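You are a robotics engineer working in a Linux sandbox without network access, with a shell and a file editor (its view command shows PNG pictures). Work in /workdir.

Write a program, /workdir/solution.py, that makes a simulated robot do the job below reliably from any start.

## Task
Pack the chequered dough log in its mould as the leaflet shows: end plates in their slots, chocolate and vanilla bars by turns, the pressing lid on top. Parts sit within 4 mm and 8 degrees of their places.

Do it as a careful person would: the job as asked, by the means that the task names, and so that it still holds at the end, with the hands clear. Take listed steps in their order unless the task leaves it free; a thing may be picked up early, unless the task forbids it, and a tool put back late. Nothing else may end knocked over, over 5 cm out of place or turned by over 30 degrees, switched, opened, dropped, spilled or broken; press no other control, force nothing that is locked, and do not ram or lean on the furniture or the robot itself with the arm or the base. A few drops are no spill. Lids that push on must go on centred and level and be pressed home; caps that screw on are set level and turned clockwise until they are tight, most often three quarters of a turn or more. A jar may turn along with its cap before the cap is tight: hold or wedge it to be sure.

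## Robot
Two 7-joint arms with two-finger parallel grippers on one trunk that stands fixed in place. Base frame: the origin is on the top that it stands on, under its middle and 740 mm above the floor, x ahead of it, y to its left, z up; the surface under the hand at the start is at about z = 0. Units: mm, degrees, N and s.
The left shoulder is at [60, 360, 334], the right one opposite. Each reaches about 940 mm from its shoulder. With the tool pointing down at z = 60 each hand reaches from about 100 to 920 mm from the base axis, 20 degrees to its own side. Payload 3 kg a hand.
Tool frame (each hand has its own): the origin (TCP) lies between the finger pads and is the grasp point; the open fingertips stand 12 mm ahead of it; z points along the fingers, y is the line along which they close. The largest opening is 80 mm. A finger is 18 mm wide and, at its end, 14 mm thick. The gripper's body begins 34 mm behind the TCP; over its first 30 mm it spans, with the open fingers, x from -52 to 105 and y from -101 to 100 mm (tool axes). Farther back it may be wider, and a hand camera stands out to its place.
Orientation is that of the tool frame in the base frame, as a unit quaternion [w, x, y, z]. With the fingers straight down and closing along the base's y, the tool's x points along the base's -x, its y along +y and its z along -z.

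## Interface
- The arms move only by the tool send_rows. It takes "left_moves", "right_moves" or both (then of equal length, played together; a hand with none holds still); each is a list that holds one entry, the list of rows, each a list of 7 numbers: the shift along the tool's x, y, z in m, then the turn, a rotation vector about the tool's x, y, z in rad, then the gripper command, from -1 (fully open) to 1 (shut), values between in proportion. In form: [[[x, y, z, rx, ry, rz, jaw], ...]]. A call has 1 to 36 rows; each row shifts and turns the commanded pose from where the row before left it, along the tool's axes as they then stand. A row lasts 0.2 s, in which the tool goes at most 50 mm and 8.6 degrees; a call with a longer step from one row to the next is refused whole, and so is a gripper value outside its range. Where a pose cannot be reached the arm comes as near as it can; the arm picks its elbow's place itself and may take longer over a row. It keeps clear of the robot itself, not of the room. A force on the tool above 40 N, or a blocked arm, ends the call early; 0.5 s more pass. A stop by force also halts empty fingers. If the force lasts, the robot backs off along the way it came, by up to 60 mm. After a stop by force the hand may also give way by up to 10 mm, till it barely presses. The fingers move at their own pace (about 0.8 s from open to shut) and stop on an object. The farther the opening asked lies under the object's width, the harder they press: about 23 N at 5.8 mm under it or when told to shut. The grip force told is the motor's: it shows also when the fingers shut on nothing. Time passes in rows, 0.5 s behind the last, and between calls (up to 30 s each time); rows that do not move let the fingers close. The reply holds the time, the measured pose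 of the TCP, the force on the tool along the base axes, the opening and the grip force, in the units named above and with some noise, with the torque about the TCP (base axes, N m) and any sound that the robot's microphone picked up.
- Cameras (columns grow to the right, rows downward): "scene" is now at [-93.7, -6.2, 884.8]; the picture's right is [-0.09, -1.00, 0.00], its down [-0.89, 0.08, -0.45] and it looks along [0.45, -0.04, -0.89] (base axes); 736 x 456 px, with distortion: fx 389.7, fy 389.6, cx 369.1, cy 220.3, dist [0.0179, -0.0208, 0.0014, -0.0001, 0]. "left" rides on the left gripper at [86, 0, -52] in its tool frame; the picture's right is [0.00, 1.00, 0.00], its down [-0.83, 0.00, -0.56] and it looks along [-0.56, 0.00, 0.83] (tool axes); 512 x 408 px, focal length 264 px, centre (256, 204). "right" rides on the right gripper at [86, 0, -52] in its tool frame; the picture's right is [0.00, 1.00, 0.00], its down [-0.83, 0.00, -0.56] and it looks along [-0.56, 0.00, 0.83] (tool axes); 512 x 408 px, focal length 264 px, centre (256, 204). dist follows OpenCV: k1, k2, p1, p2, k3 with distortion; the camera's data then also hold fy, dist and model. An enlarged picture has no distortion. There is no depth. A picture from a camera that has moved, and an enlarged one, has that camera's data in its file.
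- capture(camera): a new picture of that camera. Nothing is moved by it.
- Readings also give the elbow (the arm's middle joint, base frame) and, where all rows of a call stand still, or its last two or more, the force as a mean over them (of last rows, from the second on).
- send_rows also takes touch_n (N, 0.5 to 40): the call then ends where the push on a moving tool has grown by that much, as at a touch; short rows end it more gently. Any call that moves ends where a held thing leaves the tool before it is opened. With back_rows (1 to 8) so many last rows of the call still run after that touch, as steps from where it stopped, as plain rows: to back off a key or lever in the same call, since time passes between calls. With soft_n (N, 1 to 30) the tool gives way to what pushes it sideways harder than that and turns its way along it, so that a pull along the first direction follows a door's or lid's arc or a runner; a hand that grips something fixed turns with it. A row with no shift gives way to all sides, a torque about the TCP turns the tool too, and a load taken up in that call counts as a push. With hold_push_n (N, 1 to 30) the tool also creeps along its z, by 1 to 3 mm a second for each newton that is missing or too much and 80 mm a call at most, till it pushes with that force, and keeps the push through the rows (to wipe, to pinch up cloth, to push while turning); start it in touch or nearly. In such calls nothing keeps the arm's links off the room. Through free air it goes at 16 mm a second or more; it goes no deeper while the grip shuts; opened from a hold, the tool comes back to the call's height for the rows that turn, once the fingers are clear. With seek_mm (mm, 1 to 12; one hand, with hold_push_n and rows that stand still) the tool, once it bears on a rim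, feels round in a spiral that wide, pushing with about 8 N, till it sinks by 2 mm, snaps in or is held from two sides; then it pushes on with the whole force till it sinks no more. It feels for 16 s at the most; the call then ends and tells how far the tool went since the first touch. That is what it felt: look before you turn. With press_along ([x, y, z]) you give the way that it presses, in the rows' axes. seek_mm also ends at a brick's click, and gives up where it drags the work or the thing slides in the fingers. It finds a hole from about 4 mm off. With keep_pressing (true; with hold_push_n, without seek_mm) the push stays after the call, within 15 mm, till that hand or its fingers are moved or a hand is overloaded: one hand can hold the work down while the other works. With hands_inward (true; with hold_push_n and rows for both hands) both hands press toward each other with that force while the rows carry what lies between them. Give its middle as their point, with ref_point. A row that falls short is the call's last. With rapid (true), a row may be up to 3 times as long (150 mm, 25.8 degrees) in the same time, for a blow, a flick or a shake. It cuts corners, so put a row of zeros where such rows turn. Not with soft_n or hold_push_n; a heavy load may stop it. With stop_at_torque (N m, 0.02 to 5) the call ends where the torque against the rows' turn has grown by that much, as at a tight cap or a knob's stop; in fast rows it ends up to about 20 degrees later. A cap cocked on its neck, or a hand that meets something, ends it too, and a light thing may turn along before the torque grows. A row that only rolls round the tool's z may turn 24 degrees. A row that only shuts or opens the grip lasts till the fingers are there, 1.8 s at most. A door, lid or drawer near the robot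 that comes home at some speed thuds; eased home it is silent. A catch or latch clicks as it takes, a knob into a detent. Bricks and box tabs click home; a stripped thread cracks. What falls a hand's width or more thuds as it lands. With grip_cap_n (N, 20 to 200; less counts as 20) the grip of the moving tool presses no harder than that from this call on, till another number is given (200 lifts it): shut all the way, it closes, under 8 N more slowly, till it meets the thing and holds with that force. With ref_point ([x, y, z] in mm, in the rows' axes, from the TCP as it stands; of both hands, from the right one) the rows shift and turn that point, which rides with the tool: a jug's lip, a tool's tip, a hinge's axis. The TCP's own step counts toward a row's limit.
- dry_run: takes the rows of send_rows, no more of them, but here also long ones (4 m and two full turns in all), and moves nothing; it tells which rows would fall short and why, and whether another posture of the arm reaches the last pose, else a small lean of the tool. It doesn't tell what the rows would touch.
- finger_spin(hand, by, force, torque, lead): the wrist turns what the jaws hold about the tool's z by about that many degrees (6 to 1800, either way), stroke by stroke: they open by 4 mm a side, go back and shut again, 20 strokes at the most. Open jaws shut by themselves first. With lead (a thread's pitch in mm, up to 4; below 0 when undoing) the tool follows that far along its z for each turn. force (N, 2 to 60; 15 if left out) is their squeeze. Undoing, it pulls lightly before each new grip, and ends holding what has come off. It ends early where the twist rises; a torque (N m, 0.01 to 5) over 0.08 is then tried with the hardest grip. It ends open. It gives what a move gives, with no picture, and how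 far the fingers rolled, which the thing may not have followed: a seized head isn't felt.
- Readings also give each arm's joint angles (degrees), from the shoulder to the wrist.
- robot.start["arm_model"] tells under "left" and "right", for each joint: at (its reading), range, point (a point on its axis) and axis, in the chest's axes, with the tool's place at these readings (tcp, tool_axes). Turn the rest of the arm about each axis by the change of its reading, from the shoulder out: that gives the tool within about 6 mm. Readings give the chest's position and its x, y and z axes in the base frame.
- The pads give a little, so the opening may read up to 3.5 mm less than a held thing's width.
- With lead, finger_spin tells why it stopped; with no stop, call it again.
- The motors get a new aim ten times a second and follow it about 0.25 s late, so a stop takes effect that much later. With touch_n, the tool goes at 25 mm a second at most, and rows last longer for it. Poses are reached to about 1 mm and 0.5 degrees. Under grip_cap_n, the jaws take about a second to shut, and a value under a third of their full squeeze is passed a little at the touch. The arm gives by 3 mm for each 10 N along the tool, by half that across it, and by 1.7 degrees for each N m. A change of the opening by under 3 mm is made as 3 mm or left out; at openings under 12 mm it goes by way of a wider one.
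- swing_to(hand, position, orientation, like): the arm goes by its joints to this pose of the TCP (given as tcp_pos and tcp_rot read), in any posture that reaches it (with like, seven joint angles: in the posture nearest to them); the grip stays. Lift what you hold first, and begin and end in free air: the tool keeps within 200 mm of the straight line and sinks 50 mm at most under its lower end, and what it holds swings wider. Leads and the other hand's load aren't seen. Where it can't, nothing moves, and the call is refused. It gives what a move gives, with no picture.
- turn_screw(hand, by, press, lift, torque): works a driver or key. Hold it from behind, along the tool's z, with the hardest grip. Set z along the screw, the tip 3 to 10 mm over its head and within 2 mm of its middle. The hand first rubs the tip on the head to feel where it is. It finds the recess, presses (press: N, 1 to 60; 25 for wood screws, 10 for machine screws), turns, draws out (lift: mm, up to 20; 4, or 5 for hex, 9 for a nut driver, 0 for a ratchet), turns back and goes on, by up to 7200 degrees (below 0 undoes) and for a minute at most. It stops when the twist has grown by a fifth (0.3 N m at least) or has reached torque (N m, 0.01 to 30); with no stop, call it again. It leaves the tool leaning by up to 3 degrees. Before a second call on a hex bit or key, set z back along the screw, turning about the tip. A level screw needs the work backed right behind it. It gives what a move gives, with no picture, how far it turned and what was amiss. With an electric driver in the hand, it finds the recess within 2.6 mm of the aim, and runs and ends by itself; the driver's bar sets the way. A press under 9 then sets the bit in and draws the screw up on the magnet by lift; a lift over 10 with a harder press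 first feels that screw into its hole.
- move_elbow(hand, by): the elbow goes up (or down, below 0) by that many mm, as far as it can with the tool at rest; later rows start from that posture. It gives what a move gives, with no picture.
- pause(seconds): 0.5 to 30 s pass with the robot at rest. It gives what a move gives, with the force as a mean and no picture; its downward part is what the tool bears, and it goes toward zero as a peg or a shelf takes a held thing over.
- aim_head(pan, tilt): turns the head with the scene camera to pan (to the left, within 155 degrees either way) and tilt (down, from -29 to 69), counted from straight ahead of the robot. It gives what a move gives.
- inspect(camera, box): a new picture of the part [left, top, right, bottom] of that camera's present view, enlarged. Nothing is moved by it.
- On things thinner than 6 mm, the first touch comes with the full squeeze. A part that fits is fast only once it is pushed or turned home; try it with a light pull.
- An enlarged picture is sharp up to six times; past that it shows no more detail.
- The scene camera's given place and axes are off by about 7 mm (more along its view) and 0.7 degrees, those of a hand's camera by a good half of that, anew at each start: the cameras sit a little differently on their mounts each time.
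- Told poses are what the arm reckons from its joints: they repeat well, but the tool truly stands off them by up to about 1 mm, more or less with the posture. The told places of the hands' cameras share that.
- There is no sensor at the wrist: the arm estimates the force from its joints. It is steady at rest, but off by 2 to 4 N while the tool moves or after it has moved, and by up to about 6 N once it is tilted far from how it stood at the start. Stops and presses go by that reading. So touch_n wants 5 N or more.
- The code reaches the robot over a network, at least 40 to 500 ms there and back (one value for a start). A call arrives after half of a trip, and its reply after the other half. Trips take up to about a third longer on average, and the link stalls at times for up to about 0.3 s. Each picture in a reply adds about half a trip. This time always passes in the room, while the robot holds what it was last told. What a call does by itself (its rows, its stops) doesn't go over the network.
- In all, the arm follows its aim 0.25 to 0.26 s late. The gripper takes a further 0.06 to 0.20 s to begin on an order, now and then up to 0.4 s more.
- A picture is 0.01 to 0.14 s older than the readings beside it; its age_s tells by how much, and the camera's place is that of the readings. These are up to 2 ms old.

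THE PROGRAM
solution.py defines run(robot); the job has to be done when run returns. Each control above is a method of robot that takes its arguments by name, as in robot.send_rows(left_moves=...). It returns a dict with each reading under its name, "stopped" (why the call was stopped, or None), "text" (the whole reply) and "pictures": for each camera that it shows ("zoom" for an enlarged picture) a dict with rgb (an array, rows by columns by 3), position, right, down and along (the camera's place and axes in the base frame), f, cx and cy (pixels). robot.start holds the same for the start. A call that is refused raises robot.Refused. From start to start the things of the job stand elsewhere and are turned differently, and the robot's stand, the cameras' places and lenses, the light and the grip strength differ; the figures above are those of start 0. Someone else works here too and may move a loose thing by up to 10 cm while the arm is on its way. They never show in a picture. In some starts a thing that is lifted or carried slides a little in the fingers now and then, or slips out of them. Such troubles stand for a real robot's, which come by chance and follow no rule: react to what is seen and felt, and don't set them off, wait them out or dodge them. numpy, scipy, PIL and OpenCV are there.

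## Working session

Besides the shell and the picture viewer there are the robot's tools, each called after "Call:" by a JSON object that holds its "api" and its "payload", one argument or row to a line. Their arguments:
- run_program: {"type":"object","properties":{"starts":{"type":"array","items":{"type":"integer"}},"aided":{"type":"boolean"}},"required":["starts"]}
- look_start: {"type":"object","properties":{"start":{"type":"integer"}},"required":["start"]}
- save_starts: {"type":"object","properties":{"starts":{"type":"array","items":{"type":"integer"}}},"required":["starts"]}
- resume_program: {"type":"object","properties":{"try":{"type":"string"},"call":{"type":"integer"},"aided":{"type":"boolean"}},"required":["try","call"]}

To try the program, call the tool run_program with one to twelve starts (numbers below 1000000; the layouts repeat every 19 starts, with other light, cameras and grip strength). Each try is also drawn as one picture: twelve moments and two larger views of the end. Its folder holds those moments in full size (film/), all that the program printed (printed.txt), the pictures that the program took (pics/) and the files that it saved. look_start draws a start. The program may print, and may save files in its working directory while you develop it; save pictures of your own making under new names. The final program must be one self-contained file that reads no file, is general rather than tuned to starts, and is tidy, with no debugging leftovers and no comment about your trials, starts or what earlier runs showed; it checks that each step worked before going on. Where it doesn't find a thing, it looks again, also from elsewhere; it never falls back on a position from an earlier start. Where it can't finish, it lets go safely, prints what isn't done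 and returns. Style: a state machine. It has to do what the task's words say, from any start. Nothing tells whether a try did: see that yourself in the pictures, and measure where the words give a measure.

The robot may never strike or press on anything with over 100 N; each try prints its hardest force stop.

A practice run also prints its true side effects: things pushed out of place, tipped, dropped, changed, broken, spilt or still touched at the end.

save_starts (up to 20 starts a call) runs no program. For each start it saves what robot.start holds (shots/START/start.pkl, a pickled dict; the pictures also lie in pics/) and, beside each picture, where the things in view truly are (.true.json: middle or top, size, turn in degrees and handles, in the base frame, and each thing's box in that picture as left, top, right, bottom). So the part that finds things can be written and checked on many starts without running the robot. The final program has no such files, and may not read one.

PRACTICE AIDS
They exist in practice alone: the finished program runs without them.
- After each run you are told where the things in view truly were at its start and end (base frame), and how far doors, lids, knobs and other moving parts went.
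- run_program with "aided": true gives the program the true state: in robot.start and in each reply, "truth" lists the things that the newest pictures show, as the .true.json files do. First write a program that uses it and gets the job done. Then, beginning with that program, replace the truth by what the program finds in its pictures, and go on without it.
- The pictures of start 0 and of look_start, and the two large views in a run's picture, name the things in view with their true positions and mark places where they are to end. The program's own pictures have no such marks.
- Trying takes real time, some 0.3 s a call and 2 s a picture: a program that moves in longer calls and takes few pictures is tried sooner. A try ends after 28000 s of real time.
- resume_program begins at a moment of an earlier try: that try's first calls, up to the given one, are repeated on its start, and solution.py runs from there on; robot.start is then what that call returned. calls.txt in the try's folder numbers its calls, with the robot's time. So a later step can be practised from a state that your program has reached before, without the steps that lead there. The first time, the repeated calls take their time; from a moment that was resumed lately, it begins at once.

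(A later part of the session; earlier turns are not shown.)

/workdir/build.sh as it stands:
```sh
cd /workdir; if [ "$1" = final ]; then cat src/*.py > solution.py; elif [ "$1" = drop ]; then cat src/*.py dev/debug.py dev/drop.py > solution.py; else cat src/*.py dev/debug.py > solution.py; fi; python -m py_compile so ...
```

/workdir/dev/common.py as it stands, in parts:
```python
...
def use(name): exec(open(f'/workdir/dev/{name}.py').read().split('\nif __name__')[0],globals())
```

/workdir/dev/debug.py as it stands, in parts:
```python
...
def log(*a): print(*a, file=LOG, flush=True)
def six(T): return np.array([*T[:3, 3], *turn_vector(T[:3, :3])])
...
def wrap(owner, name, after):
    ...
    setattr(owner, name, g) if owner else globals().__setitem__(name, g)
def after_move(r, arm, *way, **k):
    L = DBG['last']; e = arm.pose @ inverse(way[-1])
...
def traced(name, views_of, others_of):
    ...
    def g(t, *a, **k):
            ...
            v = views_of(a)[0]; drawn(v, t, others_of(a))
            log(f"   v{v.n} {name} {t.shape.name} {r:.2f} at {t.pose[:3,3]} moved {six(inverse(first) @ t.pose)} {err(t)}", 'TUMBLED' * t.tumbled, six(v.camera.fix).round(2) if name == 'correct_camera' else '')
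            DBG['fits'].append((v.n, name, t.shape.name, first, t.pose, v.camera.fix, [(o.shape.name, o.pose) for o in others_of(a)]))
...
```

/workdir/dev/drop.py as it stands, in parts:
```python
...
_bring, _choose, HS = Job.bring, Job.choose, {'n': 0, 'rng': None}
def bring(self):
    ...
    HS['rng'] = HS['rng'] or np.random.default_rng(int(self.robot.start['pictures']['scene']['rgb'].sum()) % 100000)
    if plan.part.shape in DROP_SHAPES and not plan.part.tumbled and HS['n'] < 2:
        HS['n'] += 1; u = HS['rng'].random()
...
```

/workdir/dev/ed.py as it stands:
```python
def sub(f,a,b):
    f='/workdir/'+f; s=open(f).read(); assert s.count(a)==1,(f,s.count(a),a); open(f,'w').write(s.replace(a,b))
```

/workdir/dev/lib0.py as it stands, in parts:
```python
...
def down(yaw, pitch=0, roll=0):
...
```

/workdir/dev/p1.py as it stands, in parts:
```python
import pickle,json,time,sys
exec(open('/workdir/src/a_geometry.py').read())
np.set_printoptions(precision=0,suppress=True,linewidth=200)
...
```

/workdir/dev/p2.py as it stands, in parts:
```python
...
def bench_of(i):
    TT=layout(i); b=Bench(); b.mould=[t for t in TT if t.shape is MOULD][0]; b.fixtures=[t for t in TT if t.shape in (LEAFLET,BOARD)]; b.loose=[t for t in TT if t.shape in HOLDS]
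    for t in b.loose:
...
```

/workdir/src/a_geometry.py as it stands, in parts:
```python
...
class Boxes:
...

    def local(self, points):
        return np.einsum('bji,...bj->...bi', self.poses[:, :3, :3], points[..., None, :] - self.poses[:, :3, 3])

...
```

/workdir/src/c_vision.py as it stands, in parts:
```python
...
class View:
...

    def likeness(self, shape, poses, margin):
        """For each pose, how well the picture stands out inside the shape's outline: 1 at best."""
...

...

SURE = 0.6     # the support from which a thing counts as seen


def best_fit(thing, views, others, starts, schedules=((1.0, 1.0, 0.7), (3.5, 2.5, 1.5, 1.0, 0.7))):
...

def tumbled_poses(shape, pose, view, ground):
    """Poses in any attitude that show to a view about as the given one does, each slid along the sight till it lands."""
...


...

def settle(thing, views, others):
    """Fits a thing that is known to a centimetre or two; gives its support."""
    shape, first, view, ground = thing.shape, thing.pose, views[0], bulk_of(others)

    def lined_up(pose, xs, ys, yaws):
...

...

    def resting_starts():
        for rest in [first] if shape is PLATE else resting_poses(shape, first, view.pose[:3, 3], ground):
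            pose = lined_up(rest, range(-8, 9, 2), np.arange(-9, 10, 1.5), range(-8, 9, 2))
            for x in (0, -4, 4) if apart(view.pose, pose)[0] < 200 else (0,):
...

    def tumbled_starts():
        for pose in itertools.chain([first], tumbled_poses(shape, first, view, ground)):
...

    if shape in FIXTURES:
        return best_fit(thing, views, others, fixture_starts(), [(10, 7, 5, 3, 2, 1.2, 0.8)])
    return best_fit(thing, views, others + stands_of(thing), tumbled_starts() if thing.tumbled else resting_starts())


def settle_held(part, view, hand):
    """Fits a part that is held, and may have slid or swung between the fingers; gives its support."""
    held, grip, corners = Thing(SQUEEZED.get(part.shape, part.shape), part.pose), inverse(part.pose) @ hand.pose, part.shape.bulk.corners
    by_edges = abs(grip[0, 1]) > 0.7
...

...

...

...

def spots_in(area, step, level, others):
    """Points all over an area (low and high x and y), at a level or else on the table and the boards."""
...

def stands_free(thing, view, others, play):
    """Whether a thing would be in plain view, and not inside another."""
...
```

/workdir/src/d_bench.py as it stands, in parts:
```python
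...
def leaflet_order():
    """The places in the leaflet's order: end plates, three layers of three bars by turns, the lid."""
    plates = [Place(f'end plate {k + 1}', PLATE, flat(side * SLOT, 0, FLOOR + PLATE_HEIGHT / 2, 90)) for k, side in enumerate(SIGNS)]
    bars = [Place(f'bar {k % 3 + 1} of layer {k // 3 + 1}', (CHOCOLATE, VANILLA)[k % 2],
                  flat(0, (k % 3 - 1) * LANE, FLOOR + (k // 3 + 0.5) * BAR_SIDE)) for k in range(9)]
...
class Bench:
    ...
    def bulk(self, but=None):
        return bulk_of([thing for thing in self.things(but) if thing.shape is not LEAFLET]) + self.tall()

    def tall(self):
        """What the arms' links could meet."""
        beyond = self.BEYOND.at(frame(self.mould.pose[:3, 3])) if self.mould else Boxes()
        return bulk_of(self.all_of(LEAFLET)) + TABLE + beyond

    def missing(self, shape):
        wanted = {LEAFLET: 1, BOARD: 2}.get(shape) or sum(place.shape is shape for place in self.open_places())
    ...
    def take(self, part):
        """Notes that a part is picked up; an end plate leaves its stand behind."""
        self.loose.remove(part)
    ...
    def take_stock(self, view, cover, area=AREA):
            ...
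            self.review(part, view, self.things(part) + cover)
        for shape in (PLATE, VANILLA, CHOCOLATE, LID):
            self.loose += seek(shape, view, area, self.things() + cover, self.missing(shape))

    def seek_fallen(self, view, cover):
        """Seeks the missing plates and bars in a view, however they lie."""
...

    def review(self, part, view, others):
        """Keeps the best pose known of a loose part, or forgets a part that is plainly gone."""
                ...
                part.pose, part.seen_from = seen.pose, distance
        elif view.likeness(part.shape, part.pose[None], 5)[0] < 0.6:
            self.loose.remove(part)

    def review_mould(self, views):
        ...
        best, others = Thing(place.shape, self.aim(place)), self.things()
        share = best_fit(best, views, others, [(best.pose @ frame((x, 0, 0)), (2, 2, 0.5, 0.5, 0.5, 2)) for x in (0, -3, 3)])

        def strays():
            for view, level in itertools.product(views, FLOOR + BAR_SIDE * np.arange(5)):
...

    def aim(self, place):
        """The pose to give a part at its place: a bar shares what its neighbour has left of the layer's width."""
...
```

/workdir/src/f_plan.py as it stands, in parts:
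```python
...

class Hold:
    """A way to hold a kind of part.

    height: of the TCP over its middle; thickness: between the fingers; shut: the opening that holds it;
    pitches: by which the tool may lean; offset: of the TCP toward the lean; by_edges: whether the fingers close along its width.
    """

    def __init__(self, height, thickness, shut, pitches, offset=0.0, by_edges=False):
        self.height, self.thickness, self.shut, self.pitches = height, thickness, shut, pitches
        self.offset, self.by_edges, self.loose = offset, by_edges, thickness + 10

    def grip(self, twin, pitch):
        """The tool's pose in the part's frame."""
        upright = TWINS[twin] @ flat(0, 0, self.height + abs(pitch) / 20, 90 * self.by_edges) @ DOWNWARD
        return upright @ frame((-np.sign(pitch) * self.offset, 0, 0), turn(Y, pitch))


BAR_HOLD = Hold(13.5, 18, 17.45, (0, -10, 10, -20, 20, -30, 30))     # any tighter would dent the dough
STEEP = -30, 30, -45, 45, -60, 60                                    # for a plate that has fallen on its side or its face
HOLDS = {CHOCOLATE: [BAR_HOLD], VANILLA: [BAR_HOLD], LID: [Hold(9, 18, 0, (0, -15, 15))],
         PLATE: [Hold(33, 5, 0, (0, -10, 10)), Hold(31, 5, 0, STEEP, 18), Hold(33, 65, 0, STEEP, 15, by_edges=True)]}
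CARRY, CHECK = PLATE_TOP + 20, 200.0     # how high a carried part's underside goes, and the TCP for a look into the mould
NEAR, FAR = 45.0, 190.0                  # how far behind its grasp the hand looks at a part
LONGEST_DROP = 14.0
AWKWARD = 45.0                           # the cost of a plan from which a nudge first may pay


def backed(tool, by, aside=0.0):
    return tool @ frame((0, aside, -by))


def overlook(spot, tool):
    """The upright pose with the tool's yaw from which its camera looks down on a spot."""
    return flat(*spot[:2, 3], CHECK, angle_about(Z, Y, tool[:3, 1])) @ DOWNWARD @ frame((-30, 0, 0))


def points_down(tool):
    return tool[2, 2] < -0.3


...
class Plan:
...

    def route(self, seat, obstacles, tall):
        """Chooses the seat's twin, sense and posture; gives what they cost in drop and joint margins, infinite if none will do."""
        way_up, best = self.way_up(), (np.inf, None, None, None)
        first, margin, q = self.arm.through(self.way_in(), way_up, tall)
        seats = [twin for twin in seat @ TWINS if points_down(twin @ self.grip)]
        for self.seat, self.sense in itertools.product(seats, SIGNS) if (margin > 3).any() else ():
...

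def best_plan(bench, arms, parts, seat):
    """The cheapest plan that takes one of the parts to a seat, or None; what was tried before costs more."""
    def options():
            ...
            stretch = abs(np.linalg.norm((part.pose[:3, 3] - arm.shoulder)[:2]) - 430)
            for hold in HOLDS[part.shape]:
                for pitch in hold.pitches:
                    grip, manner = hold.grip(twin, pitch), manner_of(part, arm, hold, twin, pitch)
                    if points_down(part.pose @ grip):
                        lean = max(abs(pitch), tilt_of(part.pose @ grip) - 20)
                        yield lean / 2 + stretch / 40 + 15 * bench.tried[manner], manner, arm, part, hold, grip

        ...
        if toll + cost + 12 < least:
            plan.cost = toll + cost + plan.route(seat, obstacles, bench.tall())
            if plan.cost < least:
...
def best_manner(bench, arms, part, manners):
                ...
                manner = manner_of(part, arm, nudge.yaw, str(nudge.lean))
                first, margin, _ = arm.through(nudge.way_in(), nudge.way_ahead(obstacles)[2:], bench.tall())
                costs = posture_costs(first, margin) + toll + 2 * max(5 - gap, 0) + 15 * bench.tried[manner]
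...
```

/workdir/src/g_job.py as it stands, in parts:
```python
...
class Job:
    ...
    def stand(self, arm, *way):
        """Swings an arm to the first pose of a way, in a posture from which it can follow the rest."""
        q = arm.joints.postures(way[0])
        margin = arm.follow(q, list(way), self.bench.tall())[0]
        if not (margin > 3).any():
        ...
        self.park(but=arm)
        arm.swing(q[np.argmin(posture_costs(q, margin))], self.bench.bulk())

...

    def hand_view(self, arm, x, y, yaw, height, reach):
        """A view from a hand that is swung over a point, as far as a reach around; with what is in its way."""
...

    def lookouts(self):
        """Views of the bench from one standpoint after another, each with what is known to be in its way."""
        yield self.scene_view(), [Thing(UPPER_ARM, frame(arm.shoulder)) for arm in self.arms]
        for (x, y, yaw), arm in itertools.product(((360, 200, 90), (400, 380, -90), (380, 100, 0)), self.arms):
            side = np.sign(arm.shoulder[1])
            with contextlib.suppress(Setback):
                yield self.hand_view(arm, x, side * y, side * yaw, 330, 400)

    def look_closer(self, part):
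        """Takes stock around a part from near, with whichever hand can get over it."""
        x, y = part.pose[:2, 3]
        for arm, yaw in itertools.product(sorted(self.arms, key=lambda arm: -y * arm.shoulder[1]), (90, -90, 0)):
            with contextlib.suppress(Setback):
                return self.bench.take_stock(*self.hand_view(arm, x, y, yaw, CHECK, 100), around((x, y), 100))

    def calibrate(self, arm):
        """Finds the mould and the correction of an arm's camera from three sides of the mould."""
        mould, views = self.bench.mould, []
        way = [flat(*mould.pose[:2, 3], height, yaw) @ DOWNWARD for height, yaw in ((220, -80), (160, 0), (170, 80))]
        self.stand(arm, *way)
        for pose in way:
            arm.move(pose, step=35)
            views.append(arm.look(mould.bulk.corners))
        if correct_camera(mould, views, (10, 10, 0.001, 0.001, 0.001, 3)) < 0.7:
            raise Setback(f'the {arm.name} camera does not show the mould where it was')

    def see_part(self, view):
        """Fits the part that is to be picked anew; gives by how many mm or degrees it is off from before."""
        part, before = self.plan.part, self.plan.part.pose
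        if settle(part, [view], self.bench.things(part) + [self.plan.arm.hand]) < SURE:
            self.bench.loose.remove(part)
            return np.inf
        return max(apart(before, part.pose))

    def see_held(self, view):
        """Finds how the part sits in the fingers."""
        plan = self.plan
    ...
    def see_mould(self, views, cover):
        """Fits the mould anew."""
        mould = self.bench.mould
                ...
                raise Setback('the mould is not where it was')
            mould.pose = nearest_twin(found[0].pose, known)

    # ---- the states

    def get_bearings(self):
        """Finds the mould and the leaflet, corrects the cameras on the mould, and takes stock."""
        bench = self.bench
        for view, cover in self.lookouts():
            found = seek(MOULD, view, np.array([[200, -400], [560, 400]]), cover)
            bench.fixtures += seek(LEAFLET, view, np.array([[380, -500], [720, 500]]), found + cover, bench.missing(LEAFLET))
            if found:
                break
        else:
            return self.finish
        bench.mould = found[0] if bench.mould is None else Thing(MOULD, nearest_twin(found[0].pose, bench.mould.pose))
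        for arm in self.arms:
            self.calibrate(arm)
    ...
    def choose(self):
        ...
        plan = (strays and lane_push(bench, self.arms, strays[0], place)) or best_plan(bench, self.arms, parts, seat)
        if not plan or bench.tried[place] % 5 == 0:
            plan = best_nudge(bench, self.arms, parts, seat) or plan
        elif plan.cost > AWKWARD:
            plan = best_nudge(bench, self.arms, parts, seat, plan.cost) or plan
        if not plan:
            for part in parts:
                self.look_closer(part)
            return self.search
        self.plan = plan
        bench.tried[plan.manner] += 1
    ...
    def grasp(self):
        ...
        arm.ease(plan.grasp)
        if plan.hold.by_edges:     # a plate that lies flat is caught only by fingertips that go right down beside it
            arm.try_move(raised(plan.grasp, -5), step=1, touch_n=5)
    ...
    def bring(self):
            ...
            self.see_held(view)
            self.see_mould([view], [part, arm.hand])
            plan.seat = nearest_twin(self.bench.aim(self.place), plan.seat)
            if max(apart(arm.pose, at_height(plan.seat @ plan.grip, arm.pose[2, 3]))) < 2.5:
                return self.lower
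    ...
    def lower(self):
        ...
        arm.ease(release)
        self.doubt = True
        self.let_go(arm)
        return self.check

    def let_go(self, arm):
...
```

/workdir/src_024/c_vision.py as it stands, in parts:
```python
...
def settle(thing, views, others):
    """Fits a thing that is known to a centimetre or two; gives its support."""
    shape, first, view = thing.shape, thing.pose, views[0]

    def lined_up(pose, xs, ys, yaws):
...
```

```bash
cd /workdir; cat > dev/p6.py <<'E'
exec(open('/workdir/dev/common.py').read()); use('p2')
bench0=functools.cache(bench_of)
import copy
def case(k):
    rng=np.random.default_rng(k); b=bench_of(int(rng.integers(19))); second=k//3%2
    plates=sorted(b.all_of(PLATE),key=lambda p:-p.pose[0,3])
    if second: b.take(plates[0]); b.places[0].sits=b.places[0].pose
    p=plates[second]; b.take(p)
    if b.mould.pose[1,0]<0: b.mould.pose=b.mould.pose@TWINS[1]
    ob=b.bulk()
    while 1:
        u=rng.random()**1.5; xy=p.pose[:2,3]*(1-u)+u*b.mould.pose[:2,3]+rng.normal(0,45,2); yaw=rng.random()*360
        R=[turn(X,90.),turn(X,90.),turn(Y,90.)][k%3]; T=flat(*xy,0,yaw)@frame(R=R)
        T=landed(PLATE,at_height(T,30 if k%3<2 else 50),-Z,ob)
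        z=PLATE.bulk.at(T).corners[:,2].min(); g=ob.top(np.array([*xy,5.]))
        if abs(z-g)<1 and PLATE.bulk.at(raised(T,1.2)).gap(ob)>.5: break
    t=Thing(PLATE,T,True); b.loose.append(t); return b,t
def brief(p,b):
    ob=b.bulk(p.part); return f'{p.arm.name[0]}{p.cost:.0f} e{int(p.hold.by_edges)} p{tilt_of(p.grip):.0f} d{p.drop(ob):.0f} g{p.pick_gap(ob):.1f}'
if __name__=='__main__':
  for k in range(int(sys.argv[1]),int(sys.argv[2])):
    b,t=case(k); t0=time.time(); pl=b.open_places()[0]
    p=best_plan(b,arms,[t],b.aim(pl))
    print(k,'flat' if k%3<2 else 'edge',pl.name[-1],t.pose[:3,3],round(yaw_of(t.pose@frame(R=turn(Y,90.)))),brief(p,b) if p else None,f'{time.time()-t0:.0f}s',flush=True)
E
export OMP_NUM_THREADS=1 OPENBLAS_NUM_THREADS=1; (python dev/p6.py 0 15 > /tmp/a.txt 2>&1 &  python dev/p6.py 15 30 > /tmp/b.txt 2>&1; wait); cat /tmp/a.txt /tmp/b.txt
```

```text
0 flat 1 [483. -91.   3.] -139 None 0s
1 flat 1 [ 487. -123.    3.] 104 None 0s
2 edge 1 [ 352. -315.   33.] 43 None 0s
3 flat 2 [205. -31.  21.] 132 r41 e1 p45 d7 g8.0 0s
4 flat 2 [470.  71.   3.] -79 None 0s
5 edge 2 [ 342. -363.   43.] 1 r36 e0 p45 d1 g8.0 0s
6 flat 1 [ 259. -104.    3.] 152 l75 e1 p60 d5 g1.9 1s
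7 flat 1 [ 477. -133.   13.] 167 None 0s
8 edge 1 [ 404. -231.   43.] 23 r36 e0 p60 d1 g8.0 0s
9 flat 2 [492. -28.   3.] -31 None 0s
10 flat 2 [468. -74.   3.] 0 None 0s
11 edge 2 [ 457. -211.   42.] 59 r40 e0 p30 d1 g7.9 0s
12 flat 1 [ 565. -410.    3.] -124 r57 e1 p60 d5 g1.9 1s
13 flat 1 [ 338. -226.   13.] 77 None 0s
14 edge 1 [ 318. -224.   43.] -13 r50 e0 p60 d1 g6.7 1s
15 flat 2 [481.   3.   3.] -168 None 0s
16 flat 2 [ 413. -188.   13.] -26 None 0s
17 edge 2 [ 374. -401.   43.] -103 r27 e0 p30 d1 g8.0 0s
18 flat 1 [ 578. -238.    3.] 69 r61 e1 p45 d7 g1.6 0s
19 flat 1 [494. -25.   3.] 45 None 0s
20 edge 1 [ 420. -368.   43.] 70 r51 e0 p60 d1 g8.0 1s
21 flat 2 [471. -27.   3.] 179 None 0s
22 flat 2 [ 408. -484.    3.] -84 r77 e1 p60 d5 g1.9 0s
23 edge 2 [360. -74.  33.] 15 l42 e0 p60 d1 g6.9 0s
24 flat 1 [478.  87.   3.] 127 None 0s
25 flat 1 [ 381. -369.    3.] 91 None 0s
26 edge 1 [ 504. -226.   43.] 113 r27 e0 p30 d1 g8.0 0s
27 flat 2 [ 354. -376.    3.] -92 r74 e1 p60 d5 g1.9 0s
28 flat 2 [471. -61.   3.] 95 None 0s
29 edge 2 [ 529. -194.   33.] 94 r31 e0 p45 d1 g8.0 0s
```

```bash
cd /workdir; python - <<'E'
exec(open('dev/ed.py').read())
f='src/f_plan.py'
s=open(f).read()
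a=s.index('class Hold:'); b=s.index('CARRY, CHECK =')
s=s[:a]+'''class Hold:
    """A way to hold a kind of part by its two faces.

    height: of the TCP over its middle; thickness: between the fingers; shut: the opening that holds it;
    pitches: by which the tool may lean; offset: of the TCP toward the side that it leans to.
    """

    yaw = 0

    def __init__(self, height, thickness, shut, pitches, offset=0.0):
        self.height, self.thickness, self.shut, self.pitches, self.offset = height, thickness, shut, pitches, offset
        self.loose = thickness + 10

    def reach(self, pitch):
        return self.offset

    def grip(self, twin, pitch):
        """The tool's pose in the part's frame."""
        upright = TWINS[twin] @ flat(0, 0, self.height + abs(pitch) / 20, self.yaw) @ DOWNWARD
        return upright @ frame((-np.sign(pitch) * self.reach(pitch), 0, 0), turn(Y, pitch))


class EdgeHold(Hold):
    """A way to hold a plate across its width, with fingertips that do not stand out beyond its far face."""

    yaw = 90

    def reach(self, pitch):
        return np.abs(turn(Y, pitch)[0]) @ (10.5, 0, 12)


BAR_HOLD = Hold(13.5, 18, 17.45, (0, -10, 10, -20, 20, -30, 30))     # any tighter would dent the dough
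STEEP = -30, 30, -45, 45, -60, 60, -75, 75, -90, 90                  # for a plate that has fallen on its side or its face
HOLDS = {CHOCOLATE: [BAR_HOLD], VANILLA: [BAR_HOLD], LID: [Hold(9, 18, 0, (0, -15, 15))],
         PLATE: [Hold(33, 5, 0, (0, -10, 10)), Hold(31, 5, 0, STEEP[:8], 18), EdgeHold(33, 65, 0, STEEP)]}
'''+s[b:]
open(f,'w').write(s)
sub(f,'''def points_down(tool):
    return tool[2, 2] < -0.3
''','''def lean_of(tool):
    """By how much a tool points otherwise than straight down."""
    return np.degrees(np.arccos(np.clip(-tool[2, 2], -1, 1)))
''')
sub(f,"if points_down(twin @ self.grip)]","if lean_of(twin @ self.grip) < 95]")
sub(f,'''                    if points_down(part.pose @ grip):
                        lean = max(abs(pitch), tilt_of(part.pose @ grip) - 20)
                        yield lean / 2 + stretch''','''                    if (lean := lean_of(part.pose @ grip)) < 70:
                        yield max(abs(pitch), lean - 20) / 2 + stretch''')
sub('src/d_bench.py','''for k, side in enumerate(SIGNS)]
    bars''','''for k, side in enumerate((1, -1))]
    bars''')
sub('src/d_bench.py','''        return bulk_of([thing for thing in self.things(but) if thing.shape is not LEAFLET]) + self.tall()

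    def tall(self):
        """What the arms' links could meet."""
        beyond = self.BEYOND.at(frame(self.mould.pose[:3, 3])) if self.mould else Boxes()
        return bulk_of(self.all_of(LEAFLET)) + TABLE + beyond
''','''        beyond = self.BEYOND.at(frame(self.mould.pose[:3, 3])) if self.mould else Boxes()
        return bulk_of(self.things(but)) + TABLE + beyond
''')
sub('src/a_geometry.py','''    def local(self, points):''','''    def tall(self):
        """The table, and the boxes that are high enough for an arm's links to meet."""
        keep = self.corners[:, 2].reshape(-1, 8).max(1) > 40
        return Boxes(self.poses[keep], self.halves[keep]) + TABLE

    def local(self, points):''')
sub(f,'''def route(self, seat, obstacles, tall):''','''def route(self, seat, obstacles):''')
sub(f,'''        way_up, best = self.way_up(), (np.inf, None, None, None)
''','''        way_up, tall, best = self.way_up(), obstacles.tall(), (np.inf, None, None, None)
''')
sub(f,'''plan.route(seat, obstacles, bench.tall())''','''plan.route(seat, obstacles)''')
sub(f,'''[2:], bench.tall())''','''[2:], obstacles.tall())''')
sub('src/g_job.py','''self.bench.tall())''','''self.bench.bulk().tall())''')
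sub('src/g_job.py','''if plan.hold.by_edges: ''','''if isinstance(plan.hold, EdgeHold): ''')
sub('src/g_job.py','''        bench.mould = found[0] if bench.mould is None else Thing(MOULD, nearest_twin(found[0].pose, bench.mould.pose))
''','''        bench.mould = Thing(MOULD, nearest_twin(found[0].pose, flat(0, 0, 0, 90)))
''')
sub('dev/p6.py',"e{int(p.hold.by_edges)} p{tilt_of(p.grip):.0f}","e{int(p.hold.yaw>0)} p{tilt_of(p.grip):.0f}")
sub('dev/p6.py',"second=k//3%2","second=1")
sub('dev/p2.py',"b.fixtures=[t","b.mould.pose=b.mould.pose@TWINS[1]; b.fixtures=[t")
E
export OMP_NUM_THREADS=1 OPENBLAS_NUM_THREADS=1; (python dev/p6.py 0 24 > /tmp/a.txt 2>&1 &  python dev/p6.py 24 48 > /tmp/b.txt 2>&1; wait); cat /tmp/a.txt /tmp/b.txt | paste - -
```

```text
0 flat 2 [ 342. -358.   13.] 82 None 1s	1 flat 2 [261.  56.   3.] 131 None 0s
2 edge 2 [322.  15.  52.] -81 l27 e0 p45 d1 g8.0 0s	3 flat 2 [205. -31.  21.] 132 l33 e1 p45 d7 g8.0 0s
4 flat 2 [470.  71.   3.] -79 None 0s	5 edge 2 [ 342. -363.   43.] 1 r39 e0 p45 d1 g8.0 0s
6 flat 2 [ 256. -103.    3.] 152 l75 e1 p60 d5 g2.5 1s	7 flat 2 [ 341. -233.   13.] 103 None 0s
8 edge 2 [ 376. -222.   43.] -88 r29 e0 p45 d1 g8.0 0s	9 flat 2 [492. -28.   3.] -31 None 0s
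10 flat 2 [468. -74.   3.] 0 None 0s	11 edge 2 [ 457. -211.   42.] 59 r42 e0 p30 d1 g7.9 0s
12 flat 2 [ 314. -411.   13.] 37 None 1s	13 flat 2 [ 330. -243.   13.] -61 l79 e1 p75 d3 g2.2 1s
14 edge 2 [ 290. -225.   43.] -13 r38 e0 p45 d1 g8.0 0s	15 flat 2 [481.   3.   3.] -168 None 0s
16 flat 2 [ 413. -188.   13.] -26 None 0s	17 edge 2 [ 374. -401.   43.] -103 r38 e0 p45 d1 g8.0 0s
18 flat 2 [ 336. -349.   13.] -28 None 1s	19 flat 2 [493. -25.   3.] 45 None 1s
20 edge 2 [ 361. -361.   43.] 70 r34 e0 p30 d1 g8.0 0s	21 flat 2 [471. -27.   3.] 179 None 0s
22 flat 2 [ 408. -484.    3.] -84 r73 e1 p75 d3 g2.5 1s	23 edge 2 [360. -74.  33.] 15 l46 e0 p60 d1 g6.9 0s
24 flat 2 [259.  30.   3.] -32 l90 e1 p90 d1 g2.5 1s	25 flat 2 [ 321. -372.    3.] 91 None 0s
26 edge 2 [ 403. -271.   43.] 166 r27 e0 p30 d1 g7.7 0s	27 flat 2 [ 354. -376.    3.] -92 l63 e1 p60 d5 g2.5 1s
28 flat 2 [471. -61.   3.] 95 None 0s	29 edge 2 [ 529. -194.   33.] 94 r31 e0 p45 d1 g8.0 0s
30 flat 2 [483. -50.   3.] -114 None 1s	31 flat 2 [ 484. -163.   12.] -16 r59 e1 p60 d5 g5.5 1s
32 edge 2 [355. -21.  53.] -32 None 0s	33 flat 2 [ 344. -360.   13.] 66 None 1s
34 flat 2 [493. -88.   3.] -96 None 0s	35 edge 2 [ 354. -229.   43.] -51 r33 e0 p45 d1 g8.0 0s
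36 flat 2 [274.  52.   3.] 81 None 0s	37 flat 2 [ 472. -234.    3.] -180 None 1s
38 edge 2 [329.  56.  53.] 13 l41 e0 p60 d1 g8.0 1s	39 flat 2 [ 396. -205.   13.] 166 None 0s
40 flat 2 [ 466. -167.   13.] 149 None 0s	41 edge 2 [ 379. -130.   53.] 126 r49 e0 p45 d1 g2.0 0s
42 flat 2 [ 332. -208.   13.] -35 None 0s	43 flat 2 [ 269. -130.   13.] 91 None 1s
44 edge 2 [ 417. -302.   43.] 172 r42 e0 p60 d1 g8.0 0s	45 flat 2 [ 479. -167.   13.] -108 None 1s
46 flat 2 [411.  56.   3.] -91 None 1s	47 edge 2 [ 408. -322.   43.] 19 r29 e0 p45 d1 g8.0 0s
```

```bash
cd /workdir; cat > dev/p7.py <<'E'
exec(open('/workdir/dev/common.py').read()); use('p6')
for k in map(int,sys.argv[1:]):
    b,t=case(k); ob=b.bulk(t); tall=ob.tall(); hold=HOLDS[PLATE][2]; out=[]
    for tw,pitch in itertools.product(range(4),hold.pitches):
        g=hold.grip(tw,pitch)
        if lean_of(t.pose@g)>70: continue
        for arm in arms:
            c,p=clearest_pick(arm,t,hold,g,ob)
            if not p: break
            up=p.way_up(); first,m,q=arm.through(p.way_in(),up,tall); s=f'{arm.name[0]}{tw}/{pitch}:'
            if not (m>3).any(): out.append(s+'reach'); continue
            for p.seat in [x for x in b.aim(b.open_places()[0])@TWINS if lean_of(x@g)<95]:
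                d=p.drop(ob); side='out' if (p.seat@g)[1,2]>0 else 'in'
                if d>14: s+=side+'D '; continue
                mm=[]
                for p.sense in SIGNS:
                    way=up[-1:]+p.way_on(up[-1],d)
                    mm.append('L' if p.load.at(*glide(way[:5],40,15)).gap(ob,8)<8 else round(np.minimum(m,arm.follow(q,way,tall)[0]).max()))
                s+=f'{side}{mm} '
            out.append(s)
    print(k,t.pose[:3,3],*out)
E
export OMP_NUM_THREADS=1 OPENBLAS_NUM_THREADS=1; python dev/p7.py 12 18 25 33 37 1 36 9 10 16 39 40 42 43 45
```

```text
12 [ 314. -411.   13.] r0/60:reach l0/60:reach r0/75:reach l0/75:reach r0/90:reach l0/90:reach r1/-60:reach l1/-60:reach r1/-75:reach l1/-75:reach r1/-90:reach l1/-90:reach
18 [ 336. -349.   13.]
25 [ 321. -372.    3.] r1/-75:out[-6, -3] inD  l1/-75:reach r1/-90:reach l1/-90:reach
33 [ 344. -360.   13.] r0/60:reach l0/60:reach r0/75:reach l0/75:reach r0/90:reach l0/90:reach r1/-60:reach l1/-60:reach r1/-75:reach l1/-75:reach r1/-90:reach l1/-90:reach
37 [ 472. -234.    3.]
1 [261.  56.   3.] r2/-45:reach l2/-45:reach r2/-60:reach l2/-60:reach r3/60:reach l3/60:reach
36 [274.  52.   3.]
9 [492. -28.   3.]
10 [468. -74.   3.]
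16 [ 413. -188.   13.]
39 [ 396. -205.   13.]
40 [ 466. -167.   13.]
42 [ 332. -208.   13.]
43 [ 269. -130.   13.] r2/-90:outD inD inD outD  l2/-90:outD inD inD outD 
45 [ 479. -167.   13.] r2/-90:outD inD inD outD  l2/-90:outD inD inD outD  r3/90:outD inD inD out[-2, 0]  l3/90:outD inD inD out[0, -1] 
```

```bash
cd /workdir; python - <<'E'
exec(open('dev/ed.py').read())
f='src/f_plan.py'
sub(f,'''STEEP = -30, 30, -45, 45, -60, 60, -75, 75, -90, 90                  # for a plate that has fallen on its side or its face
HOLDS = {CHOCOLATE: [BAR_HOLD], VANILLA: [BAR_HOLD], LID: [Hold(9, 18, 0, (0, -15, 15))],
         PLATE: [Hold(33, 5, 0, (0, -10, 10)), Hold(31, 5, 0, STEEP[:8], 18), EdgeHold(33, 65, 0, STEEP)]}
''','''HOLDS = {CHOCOLATE: [BAR_HOLD], VANILLA: [BAR_HOLD], LID: [Hold(9, 18, 0, (0, -15, 15))],
         PLATE: [Hold(33, 5, 0, (0, -10, 10)), Hold(31, 5, 0, (-30, 30, -45, 45, -60, 60, -75, 75), 18), EdgeHold(32, 65, 0, (-30, 30, -45, 45), -5)]}
PINCHES = [EdgeHold(height, 65, 0, (-90, 90, -75, 75, -105, 105, -60, 60)) for height in (-4, 12, 28)]     # for a plate on its face
''')
sub(f,'''        return np.abs(turn(Y, pitch)[0]) @ (10.5, 0, 12)''','''        return self.offset + np.abs(turn(Y, pitch)[0]) @ (10.5, 0, 12)''')
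sub(f,'''"""A way to hold a plate across its width, with fingertips that do not stand out beyond its far face."""''','''"""A way to hold a plate across its width; with no offset, the fingertips reach just to the middle of its thickness."""''')
sub(f,'''def best_plan(bench, arms, parts, seat):''','''def best_plan(bench, arms, parts, seat, holds=None):''')
sub(f,'''for hold in HOLDS[part.shape]:''','''for hold in holds or HOLDS[part.shape]:''')
sub(f,'''                        yield max(abs(pitch), lean - 20) / 2 + stretch''','''                        yield max(min(map(lean_of, seat @ TWINS @ grip)), lean - 20) / 2 + stretch''')
s=open('dev/p6.py').read()
a=s.index('    while 1:'); b=s.index('    t=Thing(PLATE,T,True)')
s=s[:a]+'''    while 1:
        u=rng.random()**1.5; xy=p.pose[:2,3]*(1-u)+u*b.mould.pose[:2,3]+rng.normal(0,45,2); yaw=rng.random()*360
        T=come_to_rest(LYING,flat(*xy,120,yaw),ob)
        if tilt_of(T)<50 and LYING.bulk.at(raised(T,1.5)).gap(ob)>-1: break
    T=T@frame(R=turn(X,90.))
'''+s[b:]
s=s.replace("import copy","LYING=Shape('lying',[block((-32.5,32.5),(-41,41),(-2.5,2.5))],[((-32.5,32.5),(-41,41),(-2.5,2.5))])")
a=s.index("    p=best_plan")
s=s[:a]+'''    p=best_plan(b,arms,[t],b.aim(pl)); ledge=b.mould.pose@frame((pl.pose[0,3]*52/SLOT,0,RIM+2.5),turn(X,90.))
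    q=None if p else best_plan(b,arms,[t],ledge,PINCHES); at=t.pose; r=None
    if q: t.pose=ledge; r=best_plan(b,arms,[t],b.aim(pl)); r=r and brief(r,b); t.pose=at
    print(k,t.pose[:3,3],round(90-tilt_of(t.pose@frame(R=turn(Y,0.)))),round(tilt_of(t.pose@frame(R=turn(X,90.)))),brief(p,b) if p else 'via '+brief(q,b)+' > '+str(r) if q else 'NONE',f'{time.time()-t0:.0f}s',flush=True)
'''
open('dev/p6.py','w').write(s)
E
export OMP_NUM_THREADS=1 OPENBLAS_NUM_THREADS=1; (python dev/p6.py 0 24 > /tmp/a.txt 2>&1 &  python dev/p6.py 24 48 > /tmp/b.txt 2>&1; wait); cat /tmp/a.txt /tmp/b.txt
```

```text
0 [ 347. -358.   20.] 10 10 via l26 e1 p90 d1 g7.8 > r42 e1 p45 d8 g8.0 2s
1 [ 360. -252.   29.] 3 9 via r15 e1 p90 d1 g6.6 > l39 e1 p45 d8 g8.0 1s
2 [385. -62.  49.] 21 43 l38 e1 p45 d8 g7.4 1s
3 [ 378. -205.   27.] 0 0 l57 e1 p45 d8 g3.4 0s
4 [404. -75.  51.] 44 44 r24 e1 p30 d9 g8.0 0s
5 [ 367. -117.   89.] 0 0 r54 e1 p45 d8 g2.2 0s
6 [ 270. -308.   31.] 0 0 via l26 e1 p90 d1 g2.5 > l39 e1 p45 d8 g8.0 1s
7 [ 293. -101.   21.] 4 26 NONE 2s
8 [ 376. -222.   29.] 3 3 via r15 e1 p75 d1 g6.5 > r49 e1 p45 d8 g8.0 2s
9 [ 312. -287.   31.] 0 0 via l26 e1 p90 d1 g2.5 > l39 e1 p45 d8 g8.0 1s
10 [ 362. -323.   30.] 1 6 via r22 e1 p90 d1 g7.4 > r40 e1 p45 d8 g8.0 1s
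11 [ 457. -211.   26.] 20 25 via r23 e1 p60 d1 g7.7 > r40 e1 p45 d8 g8.0 2s
12 [ 359. -395.   23.] 6 13 via l32 e1 p90 d1 g1.8 > l37 e1 p45 d8 g8.0 2s
13 [ 423. -196.   25.] 3 3 via r6 e1 p90 d1 g8.0 > r44 e1 p45 d8 g8.0 1s
14 [ 324. -422.   11.] 7 10 via l29 e1 p75 d1 g8.0 > r40 e1 p45 d8 g8.0 3s
15 [444. -74.  27.] 25 27 via r7 e1 p90 d1 g8.0 > r44 e1 p45 d8 g8.0 1s
16 [ 446. -133.   26.] 18 18 r50 e1 p45 d8 g8.0 0s
17 [ 398. -467.    8.] 7 7 via r19 e1 p90 d1 g6.3 > r40 e1 p45 d8 g8.0 1s
18 [ 385. -129.   23.] 8 23 NONE 1s
19 [338. -66.  89.] 0 0 l46 e1 p45 d8 g7.3 0s
20 [ 456. -210.   49.] 0 0 r46 e1 p30 d9 g8.0 0s
21 [335.  -7.  89.] 0 0 l32 e1 p30 d9 g8.0 0s
22 [ 339. -365.   26.] 19 19 l41 e1 p45 d8 g7.0 0s
23 [ 390. -185.   44.] 13 19 r45 e1 p45 d8 g6.1 0s
24 [461.  29.  47.] 47 47 l39 e0 p10 d1 g5.7 1s
25 [ 321. -372.    3.] 0 0 via l36 e1 p90 d1 g2.5 > r47 e1 p45 d8 g8.0 2s
26 [ 342. -208.   31.] 0 0 r57 e1 p45 d8 g3.9 0s
27 [ 421. -255.   27.] 0 0 via r16 e1 p90 d1 g4.0 > r32 e1 p45 d8 g8.0 1s
28 [ 394. -359.   27.] 0 0 via l25 e1 p90 d1 g6.1 > r40 e1 p45 d8 g8.0 2s
29 [ 413. -266.   25.] 3 19 NONE 1s
30 [ 349. -280.   29.] 9 9 via r22 e1 p90 d1 g4.3 > r40 e1 p45 d8 g8.0 2s
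31 [ 446. -255.   27.] 0 0 r37 e1 p45 d8 g7.1 0s
32 [ 388. -156.   24.] 13 23 r43 e1 p45 d8 g5.3 1s
33 [ 415. -185.   39.] 3 36 NONE 1s
34 [493. -88.   3.] 0 0 NONE 2s
35 [ 347. -376.   31.] 0 0 r74 e1 p45 d8 g1.5 0s
36 [ 390. -143.   28.] 5 9 via r19 e1 p90 d1 g2.7 > l33 e1 p45 d8 g8.0 1s
37 [ 288. -439.   31.] 0 0 via r42 e1 p75 d1 g2.5 > r52 e1 p45 d8 g8.0 3s
38 [ 429. -203.   26.] 4 5 via r17 e1 p90 d1 g3.4 > r32 e1 p45 d8 g8.0 1s
39 [401. -59.  89.] 0 0 via r4 e1 p90 d1 g8.0 > l38 e1 p45 d8 g8.0 1s
40 [ 368. -327.   30.] 2 4 r60 e1 p45 d8 g2.9 0s
41 [ 374. -208.   20.] 0 13 NONE 2s
42 [ 433. -237.   37.] 24 34 r22 e1 p30 d9 g8.0 0s
43 [ 318. -308.   21.] 0 16 via l13 e1 p90 d1 g7.3 > r47 e1 p45 d8 g8.0 1s
44 [354. -93.  89.] 0 0 r40 e1 p45 d8 g6.5 0s
45 [ 395. -106.   49.] 0 0 r33 e1 p30 d9 g8.0 0s
46 [ 332. -230.   27.] 8 10 via l21 e1 p90 d1 g4.0 > r47 e1 p45 d8 g8.0 2s
47 [ 371. -335.   30.] 1 5 via r21 e1 p75 d1 g8.0 > l36 e1 p45 d8 g8.0 1s
```

```bash
cd /workdir; python - <<'E'
exec(open('dev/ed.py').read())
f='src/c_vision.py'
s=open(f).read()
a=s.index('def tumbled_poses'); b=s.index('def settle(')
s=s[:a]+s[b:]
a=s.index('    def tumbled_starts'); b=s.index('def settle_held')
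s=s[:a]+'''    if shape in FIXTURES:
        return best_fit(thing, views, others, fixture_starts(), [(10, 7, 5, 3, 2, 1.2, 0.8)])
    if thing.tumbled:     # one view cannot tell how it is turned
        return best_fit(thing, views, others, [(first, (1, 1, 1, 0.3, 0.3, 0.3))])
    return best_fit(thing, views, others + stands_of(thing), resting_starts())


'''+s[b:]
a=s.index('def spots_in'); b=s.index('def stands_free')
s=s[:a]+'''def grid(area, step, heights):
    """Points all over an area (low and high x and y) at some heights."""
    return np.array(list(itertools.product(np.arange(*area[:, 0], step), np.arange(*area[:, 1], step), heights)), float)


def placed(rotations, positions):
    """The poses of each rotation at each position."""
    poses = np.tile([frame(R=R) for R in rotations], (len(positions), 1, 1, 1))
    poses[..., :3, 3] = positions[:, None]
    return poses.reshape(-1, 4, 4)


def seek(shape, view, area, others, most=1, level=None):
    """Up to so many things of a shape that the view shows in an area, beside the others.

    They are sought on the table and the boards, or else at a given level.
    """
    step, yaws = {MOULD: (10, range(0, 180, 10)), LEAFLET: (14, range(-120, -59, 4)), BOARD: (12, range(55, 126, 5)),
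                  PLATE: (10, range(0, 180, 12)), LID: (9, range(0, 180, 10))}.get(shape, (7, range(0, 180, 8)))
    spots = grid(area, step, [0])
    if shape not in FIXTURES:
        spots[:, 2] = shape.height + (level or bulk_of([other for other in others if other.shape is BOARD]).top(spots + 5 * Z))
    spots = spots[view.shows(spots)]
    if most < 1 or not len(spots):
        return []
    poses = placed(turn(Z, np.array(yaws)), spots)
    scores, sure, likely = view.likeness(shape, poses, 0.7 * step), [], {}
    poses, scores = poses[scores > 0.4], scores[scores > 0.4]
    for _ in range(most + 14):
        if len(sure) == most or not len(poses):
            break
        thing = Thing(shape, poses[scores.argmax()])
        far = thing.bulk.distance(poses[:, :3, 3]) > step
        poses, scores = poses[far], scores[far]
        known = others + sure + list(likely)
        belief = sighting(thing, view, known) if stands_free(thing, view, known, 12) else 0
        if belief > 0.25:
            sure.append(thing)
        elif belief > 0:
            likely[thing] = belief
    return (sure + sorted(likely, key=likely.get, reverse=True))[:most]


def seek_tumbled(shape, views, area, others):
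    """A part that has fallen and lies anyhow in an area, from views from several sides; or None."""
    def likeness(poses, margin):
        return sum(view.likeness(shape, poses, margin) for view in views)

    def starts(poses, scores, chance=np.random.default_rng(0)):
        for _ in range(5):
            pose = poses[scores.argmax()]
            scores[(np.abs(dot(poses[:, :3, 0], pose[:3, 0])) > 0.9) & (np.abs(dot(poses[:, :3, 1], pose[:3, 1])) > 0.9)] = -9
            for margin in (7, 5, 3.5, 2.5):
                offsets = chance.normal(size=(1000, 6)) * margin * (0.7, 0.7, 0.7, 1.2, 1.2, 1.2)
                near = pose @ np.array([frame(p, R) for p, R in zip(offsets[:, :3], turn_by(offsets[:, 3:]))])
                best = offsets[np.argsort(likeness(near, margin))[-8:]].mean(0)
                pose = pose @ frame(best[:3], turn_by(best[3:]))
            yield pose, FREE

    points, attitudes = grid(area, 7, range(3, 125, 7)), Rotation.random(6000, random_state=0).as_matrix()
    attitudes = attitudes[(attitudes[:, 1, 0] > 0) & (attitudes[:, 2, 2] > (shape is not PLATE) * np.abs(attitudes[:, 2, 1]))]
    glow = sum(view.glow(shape, points, [other for other in others if other.shape in (shape, LEAFLET)], 10) for view in views)
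    poses = placed(attitudes, points[np.argsort(glow)[-50:]])
    part = Thing(shape, None, tumbled=True)
    if best_fit(part, views, others, starts(poses, likeness(poses, 7))) < 0.7:
        return None
    part.pose = raised(part.pose, -np.clip(part.bulk.gap(bulk_of(others) + TABLE), -1.5, 1.5))
    return part


'''+s[b:]
open(f,'w').write(s)
sub(f,'''SURE = 0.6     # the support from which a thing counts as seen
''','''SURE = 0.6                  # the support from which a thing counts as seen
FREE = 3, 3, 3, 4, 4, 4     # the spread of a pose about which nothing is taken for granted
''')
sub(f,'''    shape, first, view, ground = thing.shape, thing.pose, views[0], bulk_of(others)
''','''    shape, first, view = thing.shape, thing.pose, views[0]
''')
sub(f,'''view.pose[:3, 3], ground):
            pose = lined_up''','''view.pose[:3, 3], bulk_of(others)):
            pose = lined_up''')
sub(f,'''    def likeness(self, shape, poses, margin):''','''    def glow(self, shape, points, others, blur):
        """How strongly a shape's colour shows about each point, with some other things left out of the picture."""
        image, local = np.log(self.rgb) @ np.float32(shape.tint), carry(inverse(self.pose), points)
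        image = np.maximum(image - np.median(image), 0) ** 2
        for other in others:
            at = self.pixels(carry(inverse(self.pose) @ other.pose, other.shape.edges.point))[0]
            outline = cv2.convexHull(at.clip(-1e4, 1e4).astype(np.int32))
            cv2.polylines(cv2.fillConvexPoly(image, outline, 0), [outline], True, 0, 12)
        at, seen = self.pixels(local)
        at = (at * seen[:, None]).astype(int)
        return np.sqrt(cv2.GaussianBlur(image, (0, 0), blur * self.f / np.median(local[:, 2].clip(100)))[at[:, 1], at[:, 0]]) * seen

    def likeness(self, shape, poses, margin):''')

f='src/d_bench.py'
s=open(f).read()
a=s.index('    def seek_fallen'); b=s.index('    def review(')
s=s[:a]+'''    def patch_of(self, shape, view, cover, searched):
        """The spot where most of a shape's colour shows that no known thing accounts for, away from spots already searched."""
        spots = grid(self.AREA, 6, [25])
        spots = spots[np.abs(spots[:, 1] - self.mould.pose[1, 3]) < 520]
        for spot in searched:
            spots = spots[np.linalg.norm(spots - spot, axis=1) > 60]
        return spots[view.glow(shape, spots, [thing for thing in self.things() + cover if thing.shape not in (MOULD, BOARD)], 4).argmax()]

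'''+s[b:]
a=s.index('        def strays():'); b=s.index('    def aim(')
s=s[:a]+'''        levels = FLOOR + BAR_SIDE * np.arange(5) if place.shape is not PLATE else ()
        for view, level in itertools.product(views, levels):
            for stray in seek(place.shape, view, area, others, int(share < 0.75), level):
                again = best_fit(stray, views, others, [(stray.pose, FREE)])
                if again > share + 0.1:
                    best, share = stray, again
        self.loose += [best] * int(share > SURE)

    def ledge(self, place):
        """Where a plate can be laid across the posts beside its empty slot, to be taken anew."""
        return self.mould.pose @ frame((0.8 * place.pose[0, 3], 0, RIM + 2.5), turn(X, 90.0))

'''+s[b:]
s=s.replace("for x in (0, -3, 3)])\n\n        levels","for x in (0, -3, 3)])\n        levels")
open(f,'w').write(s)
sub(f,'''        for shape in (PLATE, VANILLA, CHOCOLATE, LID):
            self.loose +=''','''        for shape in [PLATE] * (not self.tried) + [VANILLA, CHOCOLATE, LID]:     # a plate that turns up later may stand on any edge
            self.loose +=''')
sub(f,'''[None], 5)[0] < 0.6:
            self.loose.remove(part)''','''[None], 5)[0] < 0.6:
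            self.take(part)''')
sub(f,'''"""Notes that a part is picked up;''','''"""Notes that a part is gone from where it lay;''')

f='src/f_plan.py'
sub(f,'''PINCHES = [EdgeHold(height, 65, 0, (-90, 90, -75, 75, -105, 105, -60, 60)) for''','''PINCHES = [EdgeHold(height, 65, 0, (-90, 90, -75, 75, -105, 105, -60, 60), -0.6) for''')
f='src/g_job.py'
s=open(f).read()
a=s.index('    def hand_view('); b=s.index('    def see_part(')
s=s[:a]+'''    def lookouts(self):
        """Views of the bench from one standpoint after another, each with what is known to be in its way."""
        yield self.scene_view(), [Thing(UPPER_ARM, frame(arm.shoulder)) for arm in self.arms]
        for (x, y, yaw), arm in itertools.product(((360, 200, 90), (400, 380, -90), (380, 100, 0)), self.arms):
            side = np.sign(arm.shoulder[1])
            with contextlib.suppress(Setback):
                self.stand(arm, flat(x, side * y, 330, side * yaw) @ DOWNWARD)
                yield arm.look(carry(arm.pose, block((-500, 100), (-400, 400), (330, 331))), tiles=2), [arm.hand]

    def look_round(self, arm, spot, yaw, points):
        """Three views of some points, from a hand that turns over a spot."""
        way, views = [flat(*spot[:2], height, yaw + by) @ DOWNWARD for height, by in ((220, -80), (160, 0), (170, 80))], []
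        self.stand(arm, *way)
        for pose in way:
            arm.move(pose, step=35)
            views.append(arm.look(points))
        return views

    def examine(self, shape, spot):
        """Seeks a fallen part about a spot, with whichever hand can turn over it."""
        arms = sorted(self.arms, key=lambda arm: -spot[1] * arm.shoulder[1])
        for shift, yaw, arm in itertools.product((0 * X, 60 * X, -60 * X), (0, 90, -90, 180), arms):
            with contextlib.suppress(Setback):
                views = self.look_round(arm, spot + shift, yaw, block(*around(spot, 90).T, (0, 100)))
                part = seek_tumbled(shape, views, around(spot, 70), self.bench.things())
                self.bench.loose += [part] if part else []
                return

    def calibrate(self, arm):
        """Finds the mould and the correction of an arm's camera from three sides of the mould."""
        mould = self.bench.mould
        views = self.look_round(arm, mould.pose[:3, 3], 0, mould.bulk.corners)
        if correct_camera(mould, views, (10, 10, 0.001, 0.001, 0.001, 3)) < 0.7:
            raise Setback(f'the {arm.name} camera does not show the mould where it was')

'''+s[b:]
open(f,'w').write(s)
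sub(f,'''        margin = arm.follow(q, list(way), self.bench.bulk().tall())[0]
        if not (margin > 3).any():
''','''        margin = arm.follow(q, list(way), obstacles.tall())[0]
        if not (margin > 3).any() or hand_shape(80).bulk.at(*glide(way[:1] + way)).gap(obstacles) < 15:
''')
sub(f,'''        q = arm.joints.postures(way[0])
''','''        q, obstacles = arm.joints.postures(way[0]), self.bench.bulk()
''')
sub(f,'''posture_costs(q, margin))], self.bench.bulk())''','''posture_costs(q, margin))], obstacles)''')
sub(f,'''< SURE:
            self.bench.loose.remove(part)
            return np.inf''','''< SURE:
            part.pose = before
            self.bench.take(part)
            return np.inf''')
sub(f,'''        bench = self.bench
        for view, cover in self.lookouts():
            bench.take_stock(view, cover)
            bench.seek_fallen(view, cover)
            for part in [part for part in bench.loose if part.tumbled and part.seen_from > 350]:
                self.look_closer(part)
''','''        bench, searched = self.bench, collections.defaultdict(list)
        for view, cover in self.lookouts():
            bench.take_stock(view, cover)
            for shape in [shape for shape in (PLATE, VANILLA, CHOCOLATE) if bench.missing(shape) > 0]:
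                searched[shape].append(bench.patch_of(shape, view, cover, searched[shape]))
                self.examine(shape, searched[shape][-1])
''')
sub(f,'''        if not plan or bench.tried[place] % 5 == 0:
''','''        if place.shape is PLATE:
            plan = plan or best_plan(bench, self.arms, parts, bench.ledge(place), PINCHES)
        elif not plan or bench.tried[place] % 5 == 0:
''')
sub(f,'''        if not plan:
            for part in parts:
                self.look_closer(part)
            return self.search
''','''        if not plan:
            return self.search
''')
sub(f,'''        if isinstance(plan.hold, EdgeHold):     # a plate that lies flat is caught only by fingertips that go right down beside it
            arm.try_move(raised(plan.grasp, -5), step=1, touch_n=5)
''','')
sub(f,'''            self.see_mould([view], [part, arm.hand])
            plan.seat = nearest_twin(self.bench.aim(self.place), plan.seat)
''','''            plan.seat = self.see_mould([view], [part, arm.hand]) @ plan.seat
''')
sub(f,'''        """Fits the mould anew."""''','''        """Fits the mould anew; gives the motion from where it was thought to be."""''')
sub(f,'''            mould.pose = nearest_twin(found[0].pose, known)
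''','''            mould.pose = nearest_twin(found[0].pose, known)
        return mould.pose @ inverse(known)
''')
sub(f,'''        self.doubt = True
        self.let_go(arm)
        return self.check
''','''        self.doubt = plan.hold not in PINCHES
        self.let_go(arm)
        bench.loose += [] if self.doubt else [Thing(PLATE, plan.seat, tumbled=True)]
        return self.check if self.doubt else self.choose
''')
sub('dev/drop.py',"and not plan.part.tumbled and HS['n'] < 2","and HS['n'] < 2 and not plan.part.tumbled")
sub('dev/debug.py',"def after_move(","wrap(Job, 'examine', lambda r, job, shape, spot: log('   examined', shape.name, spot))\ndef after_move(")
sub('dev/debug.py',"moved {six(inverse(first) @ t.pose)}","moved {six(inverse(t.pose if first is None else first) @ t.pose)}")
E
sh build.sh drop
```

```text
1827 solution.py
```

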